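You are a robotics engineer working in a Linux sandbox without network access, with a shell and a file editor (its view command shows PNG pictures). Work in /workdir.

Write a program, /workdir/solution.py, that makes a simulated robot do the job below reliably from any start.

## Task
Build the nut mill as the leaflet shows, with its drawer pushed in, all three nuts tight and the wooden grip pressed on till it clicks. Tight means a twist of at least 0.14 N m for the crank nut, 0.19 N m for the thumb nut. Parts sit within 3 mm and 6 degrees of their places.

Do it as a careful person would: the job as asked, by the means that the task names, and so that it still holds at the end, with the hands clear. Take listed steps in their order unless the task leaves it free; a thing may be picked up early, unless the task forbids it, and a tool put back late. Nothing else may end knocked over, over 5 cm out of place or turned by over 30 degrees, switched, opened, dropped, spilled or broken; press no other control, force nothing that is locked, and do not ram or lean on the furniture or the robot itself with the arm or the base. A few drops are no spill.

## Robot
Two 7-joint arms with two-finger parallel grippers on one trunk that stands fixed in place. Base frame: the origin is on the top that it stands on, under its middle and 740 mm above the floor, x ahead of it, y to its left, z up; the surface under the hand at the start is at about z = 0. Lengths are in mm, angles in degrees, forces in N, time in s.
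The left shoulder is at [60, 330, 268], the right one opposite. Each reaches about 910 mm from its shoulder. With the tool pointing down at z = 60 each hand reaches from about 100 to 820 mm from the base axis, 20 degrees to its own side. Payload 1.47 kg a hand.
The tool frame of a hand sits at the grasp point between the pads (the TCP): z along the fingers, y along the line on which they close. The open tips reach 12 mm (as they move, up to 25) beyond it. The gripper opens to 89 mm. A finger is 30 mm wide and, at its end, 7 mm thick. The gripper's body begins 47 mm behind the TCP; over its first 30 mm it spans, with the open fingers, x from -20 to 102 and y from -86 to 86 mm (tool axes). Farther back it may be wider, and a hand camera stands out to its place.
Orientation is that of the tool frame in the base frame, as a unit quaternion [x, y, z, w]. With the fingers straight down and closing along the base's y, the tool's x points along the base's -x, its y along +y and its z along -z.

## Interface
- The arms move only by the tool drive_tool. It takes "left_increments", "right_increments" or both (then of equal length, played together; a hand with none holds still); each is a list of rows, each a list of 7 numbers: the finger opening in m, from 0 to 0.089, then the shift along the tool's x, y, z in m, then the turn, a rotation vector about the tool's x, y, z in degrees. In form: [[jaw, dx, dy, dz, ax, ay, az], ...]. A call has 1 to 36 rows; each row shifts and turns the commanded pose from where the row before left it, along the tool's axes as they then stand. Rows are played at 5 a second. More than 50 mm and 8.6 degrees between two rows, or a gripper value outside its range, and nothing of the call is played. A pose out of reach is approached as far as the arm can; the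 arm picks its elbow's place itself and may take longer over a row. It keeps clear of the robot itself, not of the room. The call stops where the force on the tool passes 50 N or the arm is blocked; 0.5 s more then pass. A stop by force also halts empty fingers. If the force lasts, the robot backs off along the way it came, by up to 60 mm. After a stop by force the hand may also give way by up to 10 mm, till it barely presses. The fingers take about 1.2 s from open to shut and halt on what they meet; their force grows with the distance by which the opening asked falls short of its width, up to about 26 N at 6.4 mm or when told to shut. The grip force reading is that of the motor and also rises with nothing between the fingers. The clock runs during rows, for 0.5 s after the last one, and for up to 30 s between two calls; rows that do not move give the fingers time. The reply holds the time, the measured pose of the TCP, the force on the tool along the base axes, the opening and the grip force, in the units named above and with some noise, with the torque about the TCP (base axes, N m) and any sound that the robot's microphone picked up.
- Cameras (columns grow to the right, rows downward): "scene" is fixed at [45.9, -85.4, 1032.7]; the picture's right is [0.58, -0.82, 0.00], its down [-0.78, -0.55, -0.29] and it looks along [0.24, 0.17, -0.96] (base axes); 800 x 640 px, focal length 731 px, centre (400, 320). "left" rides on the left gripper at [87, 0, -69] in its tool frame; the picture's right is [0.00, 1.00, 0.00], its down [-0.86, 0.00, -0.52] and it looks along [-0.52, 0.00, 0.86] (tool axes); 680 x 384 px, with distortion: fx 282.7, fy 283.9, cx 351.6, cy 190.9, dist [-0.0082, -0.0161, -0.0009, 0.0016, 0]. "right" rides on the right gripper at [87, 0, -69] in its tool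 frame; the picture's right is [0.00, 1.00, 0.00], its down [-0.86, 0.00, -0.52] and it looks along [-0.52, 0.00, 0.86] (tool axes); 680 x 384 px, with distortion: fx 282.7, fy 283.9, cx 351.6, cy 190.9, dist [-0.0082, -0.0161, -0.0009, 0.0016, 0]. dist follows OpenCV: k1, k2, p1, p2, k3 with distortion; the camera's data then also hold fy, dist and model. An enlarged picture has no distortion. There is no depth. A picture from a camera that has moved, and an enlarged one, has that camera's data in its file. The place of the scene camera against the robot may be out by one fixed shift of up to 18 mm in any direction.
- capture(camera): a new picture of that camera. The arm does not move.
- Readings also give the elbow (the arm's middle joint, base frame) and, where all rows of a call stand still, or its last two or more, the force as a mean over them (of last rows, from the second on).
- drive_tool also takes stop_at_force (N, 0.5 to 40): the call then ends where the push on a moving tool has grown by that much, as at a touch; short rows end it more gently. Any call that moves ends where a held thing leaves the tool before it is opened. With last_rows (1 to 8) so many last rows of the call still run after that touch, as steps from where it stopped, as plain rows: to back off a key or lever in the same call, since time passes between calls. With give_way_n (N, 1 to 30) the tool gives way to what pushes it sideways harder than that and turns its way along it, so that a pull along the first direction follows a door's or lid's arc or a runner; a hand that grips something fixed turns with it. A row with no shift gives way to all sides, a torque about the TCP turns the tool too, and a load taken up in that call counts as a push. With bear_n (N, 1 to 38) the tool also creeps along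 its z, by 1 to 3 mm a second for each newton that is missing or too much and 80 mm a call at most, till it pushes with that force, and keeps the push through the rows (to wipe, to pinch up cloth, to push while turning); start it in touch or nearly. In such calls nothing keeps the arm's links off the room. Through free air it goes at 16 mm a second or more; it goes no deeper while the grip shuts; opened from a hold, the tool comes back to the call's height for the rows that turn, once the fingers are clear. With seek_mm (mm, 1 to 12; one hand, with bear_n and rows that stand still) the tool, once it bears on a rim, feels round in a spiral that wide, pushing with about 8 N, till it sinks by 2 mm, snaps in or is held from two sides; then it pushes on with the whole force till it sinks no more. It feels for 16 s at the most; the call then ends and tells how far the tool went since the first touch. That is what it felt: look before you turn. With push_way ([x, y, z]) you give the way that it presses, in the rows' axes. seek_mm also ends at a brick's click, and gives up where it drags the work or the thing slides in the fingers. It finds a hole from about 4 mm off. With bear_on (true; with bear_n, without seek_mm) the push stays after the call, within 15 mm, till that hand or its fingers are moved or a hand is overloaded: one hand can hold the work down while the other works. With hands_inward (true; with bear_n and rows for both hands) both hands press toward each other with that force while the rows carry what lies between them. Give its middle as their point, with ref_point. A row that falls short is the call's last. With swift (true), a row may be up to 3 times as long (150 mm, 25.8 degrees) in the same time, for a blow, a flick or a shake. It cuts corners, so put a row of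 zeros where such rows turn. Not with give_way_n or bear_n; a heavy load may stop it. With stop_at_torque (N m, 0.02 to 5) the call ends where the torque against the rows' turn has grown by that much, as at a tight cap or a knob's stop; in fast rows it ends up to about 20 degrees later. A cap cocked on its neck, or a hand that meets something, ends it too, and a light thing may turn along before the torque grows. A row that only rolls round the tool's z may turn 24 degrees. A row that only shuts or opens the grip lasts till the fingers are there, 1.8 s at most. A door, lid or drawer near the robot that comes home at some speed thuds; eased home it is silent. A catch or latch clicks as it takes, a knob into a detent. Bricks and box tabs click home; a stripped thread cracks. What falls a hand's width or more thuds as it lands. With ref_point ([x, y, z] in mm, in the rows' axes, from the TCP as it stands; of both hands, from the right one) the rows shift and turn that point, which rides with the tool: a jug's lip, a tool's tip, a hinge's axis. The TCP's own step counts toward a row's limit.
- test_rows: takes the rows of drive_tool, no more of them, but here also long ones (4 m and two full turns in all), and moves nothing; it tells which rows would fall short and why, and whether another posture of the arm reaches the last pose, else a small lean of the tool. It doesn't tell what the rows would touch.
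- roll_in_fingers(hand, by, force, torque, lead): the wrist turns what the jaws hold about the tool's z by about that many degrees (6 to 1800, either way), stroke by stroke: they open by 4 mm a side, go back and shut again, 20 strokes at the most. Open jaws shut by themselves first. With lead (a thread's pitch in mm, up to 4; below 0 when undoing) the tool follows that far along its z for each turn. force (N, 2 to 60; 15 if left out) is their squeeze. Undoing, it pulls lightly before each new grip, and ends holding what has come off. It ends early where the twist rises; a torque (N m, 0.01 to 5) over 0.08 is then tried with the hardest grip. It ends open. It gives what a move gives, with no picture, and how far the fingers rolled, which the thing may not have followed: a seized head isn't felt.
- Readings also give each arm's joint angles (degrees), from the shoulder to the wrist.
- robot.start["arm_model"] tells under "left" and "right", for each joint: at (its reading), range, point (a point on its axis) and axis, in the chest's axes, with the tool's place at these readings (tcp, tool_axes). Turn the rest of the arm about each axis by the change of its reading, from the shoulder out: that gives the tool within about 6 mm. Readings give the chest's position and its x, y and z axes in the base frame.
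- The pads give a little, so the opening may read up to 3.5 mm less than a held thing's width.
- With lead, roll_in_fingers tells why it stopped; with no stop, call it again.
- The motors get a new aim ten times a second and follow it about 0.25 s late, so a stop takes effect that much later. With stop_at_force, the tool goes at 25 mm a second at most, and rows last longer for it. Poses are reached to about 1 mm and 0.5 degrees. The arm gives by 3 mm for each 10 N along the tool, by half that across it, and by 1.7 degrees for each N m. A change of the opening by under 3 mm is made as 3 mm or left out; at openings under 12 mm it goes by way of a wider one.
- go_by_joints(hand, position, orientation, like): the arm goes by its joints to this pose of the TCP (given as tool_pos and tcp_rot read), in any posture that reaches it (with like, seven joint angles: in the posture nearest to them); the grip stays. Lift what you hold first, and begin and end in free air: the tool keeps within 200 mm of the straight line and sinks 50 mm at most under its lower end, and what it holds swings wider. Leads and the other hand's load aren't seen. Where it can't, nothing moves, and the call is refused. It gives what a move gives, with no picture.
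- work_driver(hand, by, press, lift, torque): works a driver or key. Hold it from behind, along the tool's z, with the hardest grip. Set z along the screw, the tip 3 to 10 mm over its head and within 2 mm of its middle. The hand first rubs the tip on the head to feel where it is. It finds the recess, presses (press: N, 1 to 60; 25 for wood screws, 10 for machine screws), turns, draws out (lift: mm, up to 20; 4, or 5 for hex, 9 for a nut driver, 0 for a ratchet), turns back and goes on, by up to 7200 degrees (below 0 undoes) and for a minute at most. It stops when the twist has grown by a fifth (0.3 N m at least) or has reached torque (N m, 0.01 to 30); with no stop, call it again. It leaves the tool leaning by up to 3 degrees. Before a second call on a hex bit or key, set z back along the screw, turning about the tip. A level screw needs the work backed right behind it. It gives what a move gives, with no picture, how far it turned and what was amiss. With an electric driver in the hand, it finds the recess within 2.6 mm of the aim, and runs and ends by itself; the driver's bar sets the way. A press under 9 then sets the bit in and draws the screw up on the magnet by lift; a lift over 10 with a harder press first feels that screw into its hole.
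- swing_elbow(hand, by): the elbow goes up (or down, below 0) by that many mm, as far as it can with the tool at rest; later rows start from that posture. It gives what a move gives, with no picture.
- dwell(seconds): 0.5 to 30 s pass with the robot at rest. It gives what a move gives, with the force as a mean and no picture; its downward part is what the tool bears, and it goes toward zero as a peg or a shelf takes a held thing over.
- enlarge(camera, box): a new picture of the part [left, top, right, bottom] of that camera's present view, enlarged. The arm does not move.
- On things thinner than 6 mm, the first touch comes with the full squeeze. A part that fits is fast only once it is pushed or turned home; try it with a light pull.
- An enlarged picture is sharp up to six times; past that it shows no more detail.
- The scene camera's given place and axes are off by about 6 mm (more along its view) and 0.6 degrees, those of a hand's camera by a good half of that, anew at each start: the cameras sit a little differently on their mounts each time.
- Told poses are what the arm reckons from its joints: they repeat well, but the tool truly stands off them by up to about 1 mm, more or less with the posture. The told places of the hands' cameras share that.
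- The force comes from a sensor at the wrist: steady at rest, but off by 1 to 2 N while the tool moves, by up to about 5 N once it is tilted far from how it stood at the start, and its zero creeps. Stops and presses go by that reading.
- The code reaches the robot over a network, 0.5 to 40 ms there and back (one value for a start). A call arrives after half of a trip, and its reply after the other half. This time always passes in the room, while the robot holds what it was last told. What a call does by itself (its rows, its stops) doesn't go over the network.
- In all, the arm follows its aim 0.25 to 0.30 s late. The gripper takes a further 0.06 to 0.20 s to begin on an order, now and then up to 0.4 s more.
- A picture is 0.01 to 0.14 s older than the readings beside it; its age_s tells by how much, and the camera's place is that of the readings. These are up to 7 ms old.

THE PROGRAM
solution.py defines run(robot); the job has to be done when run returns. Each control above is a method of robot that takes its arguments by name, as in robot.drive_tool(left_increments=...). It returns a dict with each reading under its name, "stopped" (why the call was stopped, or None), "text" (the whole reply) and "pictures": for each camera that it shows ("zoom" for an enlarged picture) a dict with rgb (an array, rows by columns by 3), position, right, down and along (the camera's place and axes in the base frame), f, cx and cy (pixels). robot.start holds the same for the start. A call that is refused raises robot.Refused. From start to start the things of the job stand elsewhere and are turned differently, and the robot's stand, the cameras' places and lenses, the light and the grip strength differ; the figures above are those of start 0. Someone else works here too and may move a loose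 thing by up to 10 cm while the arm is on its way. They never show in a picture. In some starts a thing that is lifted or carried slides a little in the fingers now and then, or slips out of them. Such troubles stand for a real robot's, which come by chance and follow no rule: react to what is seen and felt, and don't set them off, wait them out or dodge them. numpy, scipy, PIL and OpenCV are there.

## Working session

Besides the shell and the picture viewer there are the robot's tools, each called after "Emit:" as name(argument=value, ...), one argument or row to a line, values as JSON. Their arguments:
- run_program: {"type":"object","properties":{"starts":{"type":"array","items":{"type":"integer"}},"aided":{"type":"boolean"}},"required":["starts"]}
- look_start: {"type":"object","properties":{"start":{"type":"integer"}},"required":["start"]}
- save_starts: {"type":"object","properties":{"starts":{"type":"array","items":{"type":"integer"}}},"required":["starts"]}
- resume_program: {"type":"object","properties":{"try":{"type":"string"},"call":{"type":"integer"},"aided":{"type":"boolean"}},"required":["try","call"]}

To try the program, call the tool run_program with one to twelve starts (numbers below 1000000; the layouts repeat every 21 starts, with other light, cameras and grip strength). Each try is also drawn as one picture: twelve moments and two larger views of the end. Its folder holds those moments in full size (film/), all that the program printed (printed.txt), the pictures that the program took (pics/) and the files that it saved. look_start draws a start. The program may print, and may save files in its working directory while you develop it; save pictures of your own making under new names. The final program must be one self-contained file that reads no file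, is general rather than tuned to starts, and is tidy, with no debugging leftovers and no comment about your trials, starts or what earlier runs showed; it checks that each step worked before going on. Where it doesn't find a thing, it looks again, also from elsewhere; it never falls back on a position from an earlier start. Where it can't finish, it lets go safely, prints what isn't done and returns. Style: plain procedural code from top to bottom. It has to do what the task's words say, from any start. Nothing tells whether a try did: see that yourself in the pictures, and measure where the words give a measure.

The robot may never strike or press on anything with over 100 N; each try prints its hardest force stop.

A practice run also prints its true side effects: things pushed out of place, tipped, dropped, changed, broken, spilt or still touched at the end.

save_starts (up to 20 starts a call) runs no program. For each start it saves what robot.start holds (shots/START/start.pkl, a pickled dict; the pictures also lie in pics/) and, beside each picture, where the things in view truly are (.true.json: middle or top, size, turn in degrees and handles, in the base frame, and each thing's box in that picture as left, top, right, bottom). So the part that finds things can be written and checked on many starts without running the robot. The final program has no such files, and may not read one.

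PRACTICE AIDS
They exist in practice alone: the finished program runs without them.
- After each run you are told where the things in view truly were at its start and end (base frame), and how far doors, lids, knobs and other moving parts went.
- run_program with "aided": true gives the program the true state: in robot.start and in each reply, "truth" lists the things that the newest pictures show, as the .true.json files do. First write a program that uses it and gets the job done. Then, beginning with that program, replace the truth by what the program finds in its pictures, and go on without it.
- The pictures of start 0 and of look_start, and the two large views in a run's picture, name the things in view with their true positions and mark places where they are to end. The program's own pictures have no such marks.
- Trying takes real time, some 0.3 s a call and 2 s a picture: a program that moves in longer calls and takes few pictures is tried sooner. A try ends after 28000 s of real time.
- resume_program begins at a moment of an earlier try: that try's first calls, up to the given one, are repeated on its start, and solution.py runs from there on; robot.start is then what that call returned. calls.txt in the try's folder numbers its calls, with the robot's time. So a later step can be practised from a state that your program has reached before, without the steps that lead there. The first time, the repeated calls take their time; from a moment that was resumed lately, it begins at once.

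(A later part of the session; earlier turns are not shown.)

```bash
cd /workdir; grep -n "STEP\|MISHAP" runs/054_start158/log.txt | tail -42 | head -30; awk '/STEP collar/{f=1} f' runs/054_start158/log.txt | grep -v "still there\|^  File\|^    " | cut -c1-220 | head -90
```

```text
1:STEP survey 0 MB 90
27:STEP fit_drawer 87 MB 286
48:STEP ring 154 MB 286
63:STEP shaft 214 MB 286
73:STEP hopper 249 MB 286
83:STEP spacer 1 284 MB 286
93:STEP spacer 2 312 MB 286
103:STEP bar 342 MB 286
118:STEP thumb nut 1 396 MB 286
150:STEP thumb nut 2 513 MB 286
159:MISHAP the thumb nut 2 has slipped out of the left hand
161:STEP make_safe 551 MB 286
162:STEP survey 552 MB 286
177:STEP thumb nut 2 630 MB 328
219:STEP bush 767 MB 328
229:STEP collar 798 MB 328
290:MISHAP something is in the way of the fingers at the collar
292:STEP make_safe 928 MB 328
294:STEP survey 929 MB 328
308:STEP collar 1004 MB 328
369:MISHAP something is in the way of the fingers at the collar
371:STEP make_safe 1142 MB 328
373:STEP survey 1143 MB 328
406:MISHAP there is no way back for the left hand
408:STEP make_safe 1155 MB 328
410:STEP survey 1156 MB 328
443:MISHAP there is no way back for the left hand
445:STEP make_safe 1168 MB 328
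447:STEP survey 1169 MB 328
480:MISHAP there is no way back for the left hand
STEP collar 798 MB 328
   refused left [ 110.6 -241.9   68.7] y60.0 t150.0 [ 41.5   9.5  18.9 114.6   9.   47.3  23.6] [ 45.9  28.8  37.6 125.   18.6   9.4 118.7] it found no way there; nothing moved
   refused left [ 111.1 -241.    68.7] y60.0 t143.0 [ 51.   17.4  21.8 117.7  36.   30.5  51.4] [ 50.4  27.7  35.4 123.4  60.2   9.1  80.7] it found no way there; nothing moved
   refused left [ 117.4 -237.    65.5] y-135.0 t120.0 [ 31.4  32.2  43.5 119.1  48.6  26.5 -43.1] [  19.9   47.3   56.8  121.    65.4   21.4 -136.5] it found no way there; nothing moved
   no route left [320. 560. 300.] y40.0 t180.0
   #819 drive_tool: right hand out of reach, approached as far as the arm can: row 1 (row 1: the arm would meet the robot's body; short by 5.0 mm and 0.0 degrees)
   test_rows: right hand would fall short: row 1 (row 1: the arm would meet the robot's body; short by 36.0 mm and 0.0 degrees; another posture of the arm reaches the last pose)
   no route left [320. 560. 300.] y40.0 t180.0
   #822 drive_tool: right hand out of reach, approached as far as the arm can: row 1 (row 1: the arm would meet the robot's body; short by 5.0 mm and 0.0 degrees)
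   test_rows: right hand would fall short: row 1 (row 1: the arm would meet the robot's body; short by 38.0 mm and 0.0 degrees; no clear posture reaches the last pose from here; it does with the tool turned by [5.0
   no route left [320. 560. 300.] y40.0 t180.0
   refused right [ 117.4 -237.    65.5] y-135.0 t120.0 [  26.9    2.6   21.5  145.4   -1.7   96.  -168.3] [  -7.3   14.6   54.6  151.9   -4.8   79.9 -168.2] it found no way there; nothing moved
   refused left [ 110.6 -241.9   68.7] y60.0 t150.0 [ 42.   18.8  34.7 129.   28.9  11.5 119.3] [ 45.9  28.8  37.6 125.   18.6   9.4 118.7] it found no way there; nothing moved
   refused left [ 111.1 -241.    68.7] y60.0 t143.0 [ 45.7  13.7  30.5 128.1  31.7  16.7 119. ] [ 50.4  27.7  35.4 123.4  60.2   9.1  80.7] it found no way there; nothing moved
   refused left [ 117.4 -237.    65.5] y-135.0 t120.0 [ 35.7  29.4  40.3 123.7  48.4  21.4 -11.5] [  19.9   47.3   56.8  121.    65.4   21.4 -136.5] it found no way there; nothing moved
   no route left [320. 560. 300.] y40.0 t180.0
   refused right [ 111.1 -241.    68.7] y60.0 t143.0 [ 58.4 -42.6   1.3 141.5   0.3 118.   -1. ] [ 60.5 -21.3  -0.4 169.1  -0.1  69.2   0.2] it found no way there; nothing moved
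   no route left [320. 560. 300.] y40.0 t180.0
   refused right [ 110.6 -241.9   68.7] y60.0 t150.0 [ 58.4 -42.6   1.3 141.5   0.3 118.   -1. ] [ 60.4 -32.2  -0.3 174.4  -0.1  67.7   0.2] it found no way there; nothing moved
   no route left [320. 560. 300.] y40.0 t180.0
   refused right [ 117.4 -237.    65.5] y-135.0 t120.0 [  15.2   -3.2   36.   148.5   -3.2   92.  -115.1] [  -7.3   14.6   54.6  151.9   -4.8   79.9 -168.2] it found no way there; nothing moved
   refused left [ 110.6 -241.9   68.7] y60.0 t150.0 [ 22.    7.   39.  126.1  16.9  34.8  96.9] [ 45.9  28.8  37.6 125.   18.6   9.4 118.7] it found no way there; nothing moved
   refused left [ 111.1 -241.    68.7] y60.0 t143.0 [ 41.    3.   19.1 123.8  20.4  40.3  95.4] [ 50.4  27.7  35.4 123.4  60.2   9.1  80.7] it found no way there; nothing moved
   #860 drive_tool: left hand out of reach, approached as far as the arm can: row 2 (row 2: the arm would meet the robot's body; short by 4.0 mm and 0.0 degrees)
   test_rows: left hand would fall short: row 1 (row 1: the arm would meet the robot's body; short by 32.0 mm and 0.0 degrees; another posture of the arm reaches the last pose)
   #873 drive_tool: left hand out of reach, approached as far as the arm can: row 1 (row 1: the arm would meet the robot's body; short by 6.0 mm and 0.0 degrees)
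   test_rows: left hand would fall short: row 1 (row 1: the arm would meet the robot's body; short by 39.0 mm and 0.0 degrees; no clear posture reaches the last pose from here; it does with the tool turned by [13.0
   refused left [ 117.8 -238.1   95.5] y-135.0 t120.0 [  33.4   27.9   35.5  120.    70.7   44.8 -133.4] [  27.2   35.4   47.6  120.9   74.2   31.4 -136.5] it found no way there; nothing moved
   #878 drive_tool: left hand out of reach, approached as far as the arm can: row 1 (row 1: the arm would meet the robot's body; short by 5.0 mm and 0.0 degrees)
   test_rows: left hand would fall short: row 1 (row 1: the arm would meet the robot's body; short by 40.0 mm and 0.0 degrees; no clear posture reaches the last pose from here; it does with the tool turned by [10.0
   no route left [320. 560. 300.] y40.0 t180.0
   refused left [ 123.6 -237.1   96.2] y-150.0 t120.1 [  56.8   36.2   10.   109.2   71.2   58.4 -138.6] [  47.3   33.5   20.9  110.7   65.4   55.2 -133.8] it found no way there; nothing moved
   refused right [ 111.1 -241.    68.7] y60.0 t143.0 [ 58.4 -42.8   1.3 141.5   0.1 118.2  -1.1] [ 60.4 -21.3  -0.4 169.1  -0.1  69.2   0.2] it found no way there; nothing moved
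   no route left [320. 560. 300.] y40.0 t180.0
   refused right [ 110.6 -241.9   68.7] y60.0 t150.0 [ 58.4 -42.8   1.3 141.5   0.1 118.2  -1.1] [ 60.3 -32.2  -0.3 174.4  -0.1  67.7   0.2] it found no way there; nothing moved
   no route left [320. 560. 300.] y40.0 t180.0
   refused right [ 117.8 -238.1   65.5] y-135.0 t120.0 [  17.3   -4.5   33.8  148.5   -3.5   92.6 -112.5] [  -7.2   14.3   54.3  152.    -4.8   79.9 -168.5] it found no way there; nothing moved
   no route left [320. 560. 300.] y40.0 t180.0
   #891 drive_tool: right hand out of reach, approached as far as the arm can: row 2 (row 2: the arm would meet the robot's body; short by 4.0 mm and 0.0 degrees)
   test_rows: right hand would fall short: row 1 (row 1: the arm would meet the robot's body; short by 38.0 mm and 0.0 degrees; another posture of the arm reaches the last pose)
   no route left [320. 560. 300.] y40.0 t180.0
   refused right [ 116.4 -237.    68.7] y45.0 t143.0 [ 74.8 -22.   -6.5 169.6  -6.1  69.4  -1.5] [ 43.9 -20.4   8.2 168.3   6.7  69.1   1.2] it found no way there; nothing moved
   refused right [ 116.4 -237.    68.7] y45.0 t143.0 [ 73.8 -21.7  -6.7 162.7  -6.7  75.9  -3. ] [ 43.9 -20.4   8.2 168.3   6.7  69.1   1.2] it found no way there; nothing moved
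   no route left [320. 560. 300.] y40.0 t180.0
   #899 drive_tool: right hand out of reach, approached as far as the arm can: row 1 (row 1: the arm would meet the robot's body; short by 6.0 mm and 0.0 degrees)
   test_rows: right hand would fall short: row 1 (row 1: the arm would meet the robot's body; short by 40.0 mm and 0.0 degrees; no clear posture reaches the last pose from here; it does with the tool turned by [10.
   no route left [320. 560. 300.] y40.0 t180.0
   #902 drive_tool: right hand out of reach, approached as far as the arm can: row 2 (row 2: the arm would meet the robot's body; short by 5.0 mm and 0.0 degrees)
   test_rows: right hand would fall short: row 1 (row 1: the arm would meet the robot's body; short by 36.0 mm and 0.0 degrees; another posture of the arm reaches the last pose)
   no route left [320. 560. 300.] y40.0 t180.0
   refused right [ 106.5 -233.3   95.6] y-90.2 t120.0 [  10.1   20.8   67.3  152.4  -21.4   84.  -167.1] [  -7.4   25.6   85.4  152.1  -22.7   91.9 -163.4] it found no way there; nothing moved
   refused right [ 111.5 -240.4   68.1] y-120.0 t135.0 [ 104.2  -23.4  -46.9  161.7  -12.2   81.4 -166.2] [ 107.3  -15.5  -50.2  163.   -10.1   73.2 -169.8] it found no way there; nothing moved
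   #917 drive_tool: left hand out of reach, approached as far as the arm can: row 1 (row 1: the arm would meet the robot's body; short by 3.0 mm and 0.0 degrees)
   test_rows: left hand would fall short: row 1 (row 1: the arm would meet the robot's body; short by 35.0 mm and 0.0 degrees; another posture of the arm reaches the last pose)
   measure collar [ 105.  -254.8    0. ] y-0.0 t0.0 moved [ 0.9 -1.6  0. ] 0.0 score ['0.41']
   #923 drive_tool: left hand out of reach, approached as far as the arm can: row 1 (row 1: the arm would meet the robot's body; short by 17.0 mm and 0.0 degrees)
   #924 drive_tool: left hand out of reach, approached as far as the arm can: row 1 (row 1: the arm would meet the robot's body; short by 17.0 mm and 0.0 degrees)
   #925 drive_tool: left hand out of reach, approached as far as the arm can: row 1 (row 1: the arm would meet the robot's body; short by 17.0 mm and 0.0 degrees)
   #926 drive_tool: left hand out of reach, approached as far as the arm can: row 1 (row 1: the arm would meet the robot's body; short by 17.0 mm and 0.0 degrees)
   #927 drive_tool: left hand out of reach, approached as far as the arm can: row 1 (row 1: the arm would meet the robot's body; short by 17.0 mm and 0.0 degrees)
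   #928 drive_tool: left hand out of reach, approached as far as the arm can: row 4 (row 4: the arm would meet the robot's body; short by 4.0 mm and 0.0 degrees)
MISHAP something is in the way of the fingers at the collar
CHECKPOINT mishap928 call 928
STEP make_safe 928 MB 328
   #929 drive_tool: left hand out of reach, approached as far as the arm can: row 8 (row 8: the arm would meet the other arm; short by 4.0 mm and 0.0 degrees)
STEP survey 929 MB 328
   no route left [320. 560. 300.] y40.0 t180.0
   refused left [  99.  -285.6  109. ] y38.6 t149.5 [131.9  35.2 -55.7 118.1  82.2  43.7  82. ] [112.1  36.2 -40.7 100.9  65.7  56.8  76. ] it found no way there; nothing moved
   refused left [ 128.5 -220.   300. ] y59.7 t149.8 [134.9  28.  -60.6 122.5  75.6  43.3  83.2] [128.7  -1.8 -51.5 115.2  26.3  46.2 121.6] it found no way there; nothing moved
   refused left [ 128.5 -220.   300. ] y59.7 t149.8 [134.9  28.  -60.6 122.5  75.6  43.3  83.2] [128.7  -1.8 -51.5 115.2  26.3  46.2 121.6] it found no way there; nothing moved
   no route left [401.3 571.2 300. ] y43.1 t151.2
   no route left [371.4 533.6 300. ] y41.5 t180.0
   no route left [320. 560. 300.] y40.0 t180.0
STEP collar 1004 MB 328
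   #1010 drive_tool: left hand out of reach, approached as far as the arm can: row 1 (row 1: the arm would meet the robot's body; short by 4.0 mm and 0.0 degrees)
   test_rows: left hand would fall short: row 1 (row 1: the arm would meet the robot's body; short by 37.0 mm and 0.0 degrees; another posture of the arm reaches the last pose)
   #1013 drive_tool: left hand out of reach, approached as far as the arm can: row 1 (row 1: the arm would meet the robot's body; short by 6.0 mm and 0.0 degrees)
   test_rows: left hand would fall short: row 1 (row 1: the arm would meet the robot's body; short by 37.0 mm and 0.0 degrees; no clear posture reaches the last pose from here; it does with the tool turned by [7.0,
   refused left [ 117.2 -236.8   95.5] y-135.0 t120.0 [ 35.6  32.5  43.6 123.2  45.3  20.1  -8.1] [  26.2   35.8   48.9  121.3   73.7   30.7 -136.5] it found no way there; nothing moved
   no route left [320. 560. 300.] y40.0 t180.0
   #1024 drive_tool: right hand out of reach, approached as far as the arm can: row 1 (row 1: the arm would meet the robot's body; short by 4.0 mm and 0.0 degrees)
   test_rows: right hand would fall short: row 1 (row 1: the arm would meet the robot's body; short by 36.0 mm and 0.0 degrees; another posture of the arm reaches the last pose)
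   no route left [320. 560. 300.] y40.0 t180.0
   #1027 drive_tool: right hand out of reach, approached as far as the arm can: row 1 (row 1: the arm would meet the robot's body; short by 5.0 mm and 0.0 degrees)
   test_rows: right hand would fall short: row 1 (row 1: the arm would meet the robot's body; short by 37.0 mm and 0.0 degrees; another posture of the arm reaches the last pose)
   no route left [320. 560. 300.] y40.0 t180.0
   refused right [ 117.2 -236.8   65.5] y-135.0 t120.0 [  23.8    1.8   24.8  145.4   -1.8   96.6 -168.3] [  -7.5   14.6   54.8  151.9   -4.8   79.9 -168.1] it found no way there; nothing moved
   refused left [ 110.4 -241.5   68.7] y60.0 t150.0 [ 41.7  18.6  35.2 129.4  29.5  11.1 118.6] [ 45.8  28.8  37.7 125.1  18.6   9.4 118.7] it found no way there; nothing moved
   refused left [ 110.9 -240.6   68.7] y60.0 t143.0 [ 44.7  13.6  31.7 128.6  31.8  16.3 118.6] [ 50.2  27.7  35.6 123.5  60.1   9.   80.7] it found no way there; nothing moved
   refused left [ 117.2 -236.8   65.5] y-135.0 t120.0 [ 35.2  28.4  41.  124.3  49.3  21.2  -8.7] [  19.7   47.4   56.9  121.    65.3   21.2 -136.5] it found no way there; nothing moved
```

View /workdir/runs/054_start158/film.png

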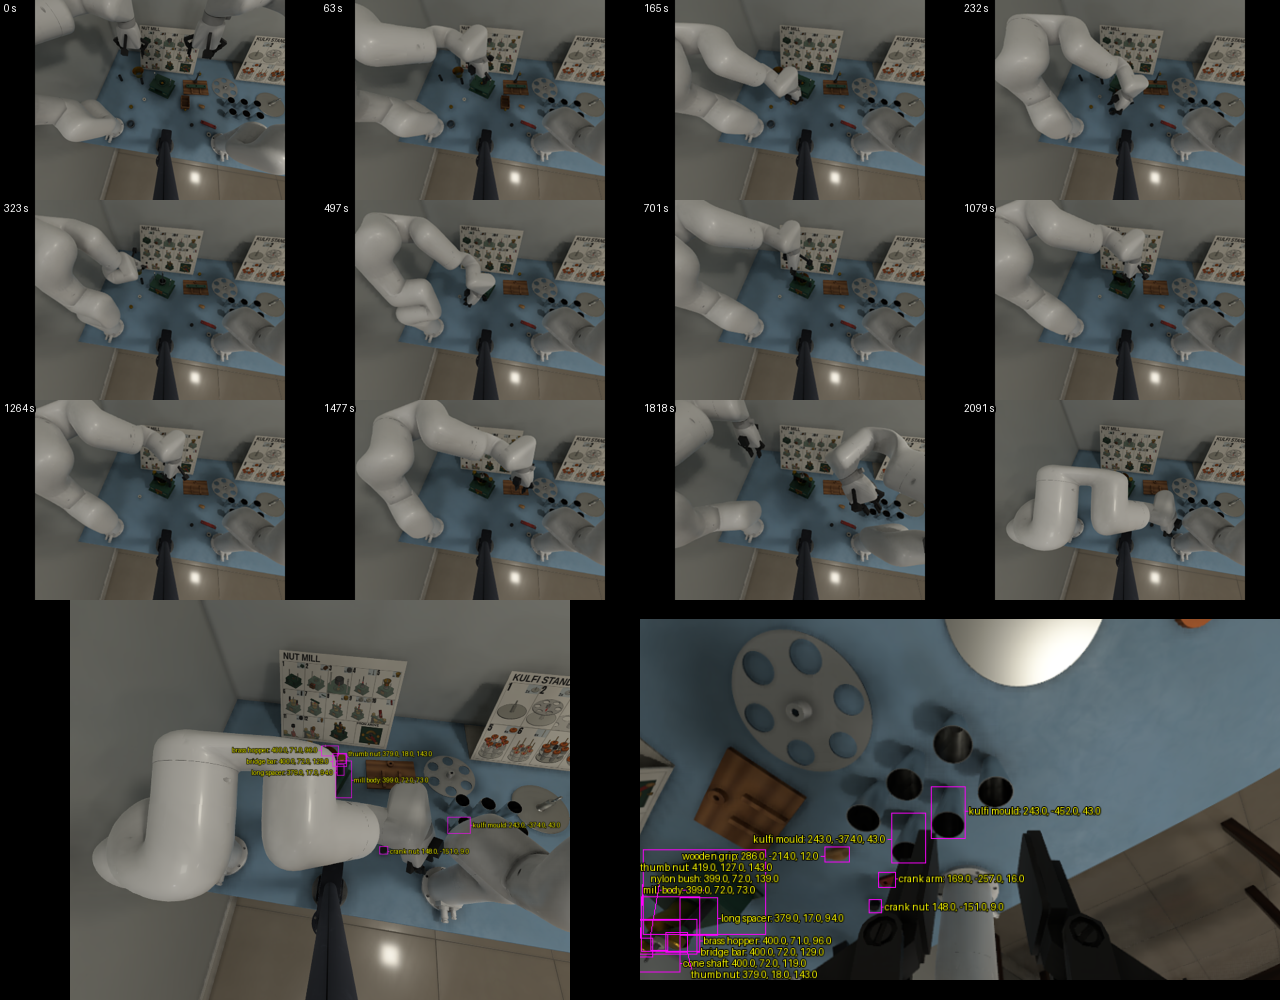

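```bash
cd /workdir; ls runs | grep 053; ls runs/053*; cat runs/053*/solution.py 2>/dev/null | head -60; cat runs/053*/printed.txt | head -60
```

```text
053_start11
053_start2
runs/053_start11:
calls.txt
film
film.png
log.txt
pics
printed.txt
solution.py

runs/053_start2:
calls.txt
film
film.png
log.txt
pics
printed.txt
solution.py
exec(open('/workdir/dev/rig.py').read())
import re
def run(robot):
    two = robot.start['truth'][0]['centre'][1] > 300
    work = restore(robot, '044_start86' if two else '044_start95', 'fresh')
    work['jaw'] = {h: 37. for h in HANDS}
    base = work['shoulder']['left' if two else 'right'] * (1, 1, 0); own = 'left' if two else 'right'
    for n in loose_parts(work):
        if n != 'collar' and np.linalg.norm(pose_of(work, n)[:3, 3] - base) < 330: log('near', n, P(pose_of(work, n)))
    az = bearing(pose_of(work, 'collar')[:3, 3] - base); out = spin((0, 0, az)) @ (1, 0, 0); log('collar', P(pose_of(work, 'collar')), az)
    for hand in (own, other_hand(own)):
        park(work, other_hand(hand))
        for pitch in (-37, -30, -22, -15, 15, 30, 45, 60, 75):
            heading = az if pitch < 0 else az + 180
            def at(d, up=0):
                p = holding_pose((0, 0, 1.5 + up), 28, heading, pitch)
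                corner = carry(p, (15.5 * np.sign(pitch), 0, 24.7))
                return shifted(p, base + out * d - corner * (1, 1, 0))
            up = 30
            for d in (90, 100, 110):
                try: ok = travel(work, hand, at(d, up + 20), [at(d, up)])
                except RuntimeError as e: log('err', e); ok = False
                if ok: break
            if not ok: log(hand, pitch, 'cannot'); continue
            res = []
            for jaw, low in ((37, 0), (37, 30), (10, 0)):
                work['jaw'][hand] = jaw
                rows = rows_through(work, hand, [at(d, low), at(87, low)] + [at(x, low) for x in np.arange(86, 55, -1.)])
                t = robot.test_rows(**{hand + '_increments': rows})['text']
                m = re.search(r'rows? (\d+)', t); res.append((jaw, low, 89 - int(m.group(1)) if m else None))
                if jaw == 37 and low == 0: log('    ', t[:170].replace('\n', ' '))
            work['jaw'][hand] = 37
            near = None
            for x in range(d - 2, 58, -2):
                j = best_posture(work, hand, at(x, up + 20), joints_of(work, hand))[0]
                if j is None or not take_posture(work, hand, j): break
                near = x
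            log(hand, 'pitch', pitch, 'from', d, 'first failing inner corner', res, 'by joints down to', near, joints_of(work, hand), 'my room', [round(hand_room(work, at(x), 37, obstacles(work, loose_parts(work))), 1) for x in (65, 70, 75, 80)])
            go_straight(work, hand, at(d + 20, up + 40))
exec(open('/workdir/dev/rig.py').read())
import re
def run(robot):
    two = robot.start['truth'][0]['centre'][1] > 300
    work = restore(robot, '044_start86' if two else '044_start95', 'fresh')
    work['jaw'] = {h: 37. for h in HANDS}
    base = work['shoulder']['left' if two else 'right'] * (1, 1, 0); own = 'left' if two else 'right'
    for n in loose_parts(work):
        if n != 'collar' and np.linalg.norm(pose_of(work, n)[:3, 3] - base) < 330: log('near', n, P(pose_of(work, n)))
    az = bearing(pose_of(work, 'collar')[:3, 3] - base); out = spin((0, 0, az)) @ (1, 0, 0); log('collar', P(pose_of(work, 'collar')), az)
    for hand in (own, other_hand(own)):
        park(work, other_hand(hand))
        for pitch in (-37, -30, -22, -15, 15, 30, 45, 60, 75):
            heading = az if pitch < 0 else az + 180
            def at(d, up=0):
                p = holding_pose((0, 0, 1.5 + up), 28, heading, pitch)
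                corner = carry(p, (15.5 * np.sign(pitch), 0, 24.7))
                return shifted(p, base + out * d - corner * (1, 1, 0))
            up = 30
            for d in (90, 100, 110):
                try: ok = travel(work, hand, at(d, up + 20), [at(d, up)])
```

```bash
cd /workdir; awk '/STEP collar/{f=1} f' runs/054_start149/log.txt | grep -v "still there\|^  File\|^    " | cut -c1-200 | head -50; echo; awk '/STEP collar/{f=1} f' runs/052_start137/log.txt | grep -v "still there\|^  File\|^    " | cut -c1-200 | head -24
```

```text
STEP collar 675 MB 337
   refused left [112.5 240.5  65.5] y120.0 t120.0 [  40.     1.3   19.   147.7   -6.2   95.1 -170.4] [   2.2   14.1   55.3  152.4   -8.7   80.5 -170.2] it found no way there; nothing moved
   refused left [112.5 240.5  65.5] y120.0 t120.0 [  40.1    1.9   18.8  147.9   -6.1   94.3 -170.5] [   2.2   14.1   55.3  152.4   -8.7   80.5 -170.2] it found no way there; nothing moved
   refused left [112.5 240.5  65.5] y120.0 t120.0 [  20.6    7.8   36.8  147.    -8.4   90.7 -170.9] [   2.2   14.1   55.3  152.4   -8.7   80.5 -170.2] it found no way there; nothing moved
   #693 drive_tool: left hand out of reach, approached as far as the arm can: row 1 (row 1: the arm would meet the robot's body; short by 5.0 mm and 0.0 degrees)
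   test_rows: left hand would fall short: row 1 (row 1: the arm would meet the robot's body; short by 39.0 mm and 0.0 degrees; another posture of the arm reaches the last pose)
   refused left [112.4 240.6  65.5] y120.0 t120.0 [  33.7    1.    25.5  145.9   -5.9   97.3 -170.1] [   2.1   14.    55.4  152.5   -8.7   80.5 -170.2] it found no way there; nothing moved
   refused left [119.  238.4  65.5] y135.0 t120.0 [  33.7    1.    25.5  145.9   -5.9   97.3 -170.1] [  -6.5   14.1   53.4  151.9   -4.8   79.9 -168.8] it found no way there; nothing moved
   refused left [119.  238.4  65.5] y135.0 t120.0 [  13.4    7.6   38.7  145.6   -6.3   91.7 -170.1] [  -6.5   14.1   53.4  151.9   -4.8   79.9 -168.8] it found no way there; nothing moved
   #707 drive_tool: left hand out of reach, approached as far as the arm can: row 1 (row 1: the arm would meet the robot's body; short by 6.0 mm and 0.0 degrees)
   test_rows: left hand would fall short: row 1 (row 1: the arm would meet the robot's body; short by 38.0 mm and 0.0 degrees; no clear posture reaches the last pose from here; it does with the tool t
   #715 drive_tool: left hand out of reach, approached as far as the arm can: row 2 (row 2: the arm would meet the robot's body; short by 3.0 mm and 0.0 degrees)
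   test_rows: left hand would fall short: row 1 (row 1: the arm would meet the robot's body; short by 33.0 mm and 0.0 degrees; another posture of the arm reaches the last pose)
   refused left [108.1 240.2  95.3] y104.8 t120.2 [   0.9   18.9   66.   152.9  -16.5   82.2 -167.1] [ -17.8   18.7   85.6  152.9  -15.4   88.4 -166.8] it found no way there; nothing moved
   #732 drive_tool: right hand out of reach, approached as far as the arm can: row 1 (row 1: the arm would meet the robot's body; short by 5.0 mm and 0.0 degrees)
   test_rows: right hand would fall short: row 1 (row 1: the arm would meet the robot's body; short by 39.0 mm and 0.0 degrees; another posture of the arm reaches the last pose)
   #735 drive_tool: right hand out of reach, approached as far as the arm can: row 1 (row 1: the arm would meet the robot's body; short by 5.0 mm and 0.0 degrees)
   test_rows: right hand would fall short: row 1 (row 1: the arm would meet the robot's body; short by 38.0 mm and 0.0 degrees; no clear posture reaches the last pose from here; it does with the tool 
   refused right [119.  238.4  95.5] y135.0 t120.0 [  31.9   32.2   39.7  119.4   77.1   35.8 -136.2] [  28.2   34.9   46.4  120.7   74.7   32.1 -136.6] it found no way there; nothing moved
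   refused right [143.2 241.2 129.9] y132.7 t120.2 [  31.9   32.2   39.7  119.4   77.1   35.8 -136.2] [  31.    27.5   40.4  120.2   75.9   37.9 -131.9] it found no way there; nothing moved
   refused right [168.6 224.6 300. ] y132.9 t120.2 [  28.    26.3   39.   121.2   73.6   41.3 -132. ] [  26.8    5.1   36.4  116.9   68.3   57.4 -109.6] it found no way there; nothing moved
   refused right [168.6 224.6 300. ] y132.9 t120.2 [  28.    26.3   39.   121.2   73.6   41.3 -132. ] [  26.8    5.1   36.4  116.9   68.3   57.4 -109.6] it found no way there; nothing moved
   #747 drive_tool: left hand out of reach, approached as far as the arm can: row 1 (row 1: the arm would meet the robot's body; short by 6.0 mm and 0.0 degrees)
   test_rows: left hand would fall short: row 1 (row 1: the arm would meet the robot's body; short by 37.0 mm and 0.0 degrees; another posture of the arm reaches the last pose)
   #751 drive_tool: left hand out of reach, approached as far as the arm can: row 1 (row 1: the arm would meet the robot's body; short by 3.0 mm and 0.0 degrees)
   test_rows: left hand would fall short: row 1 (row 1: the arm would meet the robot's body; short by 37.0 mm and 0.0 degrees; another posture of the arm reaches the last pose)
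   #754 drive_tool: left hand out of reach, approached as far as the arm can: row 1 (row 1: the arm would meet the robot's body; short by 4.0 mm and 0.0 degrees)
   test_rows: left hand would fall short: row 1 (row 1: the arm would meet the robot's body; short by 39.0 mm and 0.0 degrees; no clear posture reaches the last pose from here; it does with the tool t
   #766 drive_tool: right hand out of reach, approached as far as the arm can: row 1 (row 1: the arm would meet the robot's body; short by 3.0 mm and 0.0 degrees)
   test_rows: right hand would fall short: row 1 (row 1: the arm would meet the robot's body; short by 38.0 mm and 0.0 degrees; another posture of the arm reaches the last pose)
   #769 drive_tool: right hand out of reach, approached as far as the arm can: row 2 (row 2: the arm would meet the robot's body; short by 3.0 mm and 0.0 degrees)
   test_rows: right hand would fall short: row 1 (row 1: the arm would meet the robot's body; short by 34.0 mm and 0.0 degrees; another posture of the arm reaches the last pose)
   #772 drive_tool: right hand out of reach, approached as far as the arm can: row 1 (row 1: the arm would meet the robot's body; short by 6.0 mm and 0.0 degrees)
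   test_rows: right hand would fall short: row 1 (row 1: the arm would meet the robot's body; short by 39.0 mm and 0.0 degrees; no clear posture reaches the last pose from here; it does with the tool 
   #781 drive_tool: left hand out of reach, approached as far as the arm can: row 1 (row 1: the arm would meet the robot's body; short by 3.0 mm and 0.0 degrees)
   test_rows: left hand would fall short: row 1 (row 1: the arm would meet the robot's body; short by 34.0 mm and 0.0 degrees; another posture of the arm reaches the last pose)
   #784 drive_tool: left hand out of reach, approached as far as the arm can: row 1 (row 1: the arm would meet the robot's body; short by 5.0 mm and 0.0 degrees)
   test_rows: left hand would fall short: row 1 (row 1: the arm would meet the robot's body; short by 38.0 mm and 0.0 degrees; another posture of the arm reaches the last pose)
   test_rows: left hand would fall short: row 1 (row 1: the arm would meet the robot's body; short by 37.0 mm and 0.0 degrees; another posture of the arm reaches the last pose)
   #800 drive_tool: right hand out of reach, approached as far as the arm can: row 1 (row 1: the arm would meet the robot's body; short by 3.0 mm and 0.0 degrees)
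   test_rows: right hand would fall short: row 1 (row 1: the arm would meet the robot's body; short by 38.0 mm and 0.0 degrees; another posture of the arm reaches the last pose)
   #803 drive_tool: right hand out of reach, approached as far as the arm can: row 1 (row 1: the arm would meet the robot's body; short by 5.0 mm and 0.0 degrees)
   test_rows: right hand would fall short: row 1 (row 1: the arm would meet the robot's body; short by 38.0 mm and 0.0 degrees; another posture of the arm reaches the last pose)
   refused right [118.4 239.9  98.8] y-45.3 t149.9 [ 59.3  26.7  21.2 117.9  39.2  25.6  88.3] [ 54.7  23.5  25.5 118.2  34.2  28.1  93.5] it found no way there; nothing moved
   refused right [138.7 218.4 158.7] y-45.2 t149.9 [ 53.   17.   23.5 120.5  36.3  33.7  91. ] [ 43.7  14.7  32.8 119.9  31.4  36.4  96. ] it found no way there; nothing moved
   refused right [139.  219.1 159. ] y-45.1 t149.9 [ 53.   17.   23.5 120.5  36.3  33.7  91. ] [ 43.9  14.7  32.5 119.8  31.4  36.5  96. ] it found no way there; nothing moved
   refused left [112.5 240.5  65.5] y120.0 t120.0 [  38.9    1.3   20.   147.1   -6.1   95.7 -170.1] [   2.2   14.1   55.3  152.4   -8.7   80.5 -170.2] it found no way there; nothing moved
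   refused left [112.5 240.5  65.5] y120.0 t120.0 [  38.9    1.3   20.   147.1   -6.1   95.7 -170.1] [   2.2   14.1   55.3  152.4   -8.7   80.5 -170.2] it found no way there; nothing moved
   refused left [112.5 240.5  65.5] y120.0 t120.0 [  19.6    8.    37.5  146.6   -8.4   91.1 -171. ] [   2.2   14.1   55.3  152.4   -8.7   80.5 -170.2] it found no way there; nothing moved
   #824 drive_tool: left hand out of reach, approached as far as the arm can: row 1 (row 1: the arm would meet the robot's body; short by 5.0 mm and 0.0 degrees)

STEP collar 683 MB 327
   refused left [ 110.8 -240.9   98.7] y60.0 t150.0 [ 43.8   7.1  17.5 123.9  14.5  39.4  23.8] [ 50.3  22.7  33.5 124.4  27.7  14.7 113.7] it found no way there; nothing moved
   measure collar [ 104. -251.    0.] y0.0 t0.0 moved [0.4 2.4 0. ] 0.0 score ['0.40']
MISHAP the collar has slipped out of the left hand
CHECKPOINT mishap701 call 701
STEP make_safe 701 MB 327
   WALL guard [17.8 17.  16.  15.  14.1 13.2 12.3 11.5 10.7 10.   9.2  8.6  7.9  7.3  6.8  6.2  5.7  5.8]
STEP survey 702 MB 327
   no route left [320. 560. 300.] y40.0 t180.0
   refused left [ 113.5 -235.7  127. ] y60.3 t143.1 [ 50.7  22.   33.7 125.2  57.1  13.3  86. ] [ 42.8  18.9  41.  126.5  47.5  15.   95.6] it found no way there; nothing moved
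   no route left [401.3 571.2 300. ] y43.1 t151.2
   no route left [371.4 533.6 300. ] y41.5 t180.0
   no route left [320. 560. 300.] y40.0 t180.0
   offers collar [('0.41', '[  97.3 -261.    -0.2] y-0.0 t2.4'), ('0.41', '[  97.4 -261.    -0.1] y-0.0 t2.5'), ('0.39', '[  97.1 -261.5   -0. ] y-0.0 t0.0'), ('0.23', '[366.2 102.9  76.2] y-28.1 t89.
   no route left [320. 560. 300.] y40.0 t180.0
   examined collar [  97.3 -261.    -0.2] y-0.0 t2.4 1 [('0.52', '[  96.9 -263.     0. ] y-0.0 t0.0')]
STEP collar 780 MB 327
   measure crank [ 177.8 -219.9   -0.2] y-106.1 t0.7 moved [ 0.4  0.1 -0.1] -0.0 score ['0.83']
#792 gripped crank t1181 [ 170.2 -246.5   29.5] h74 F [0.7, -0.2, 0.1] op 20.1 cpu143
   held crank [-0.  -0.2 -0. ] 0.67
   refused left [ 171.3 -245.6   94.6] y73.9 t165.8 [ 70.3  27.7   7.8 113.    7.6  27.4 144.3] [ 72.4  24.2   5.5 112.4   9.2  31.5 143.7] it found no way there; nothing moved
   slid? crank [-0.2  0.1  0.3] [ 0.2 -0.3 -0.3] ['1.33', '1.38', '1.38', '1.40', '1.40'] 
#801 set down crank short -0.5 [ 255.8 -139.     0. ] y115.0 t0.0 t1194 [ 244.5 -114.6   29.5] h-65 F [0.4, 0.2, -0.1] op 20.1 cpu144
MISHAP no hand can take the collar
```

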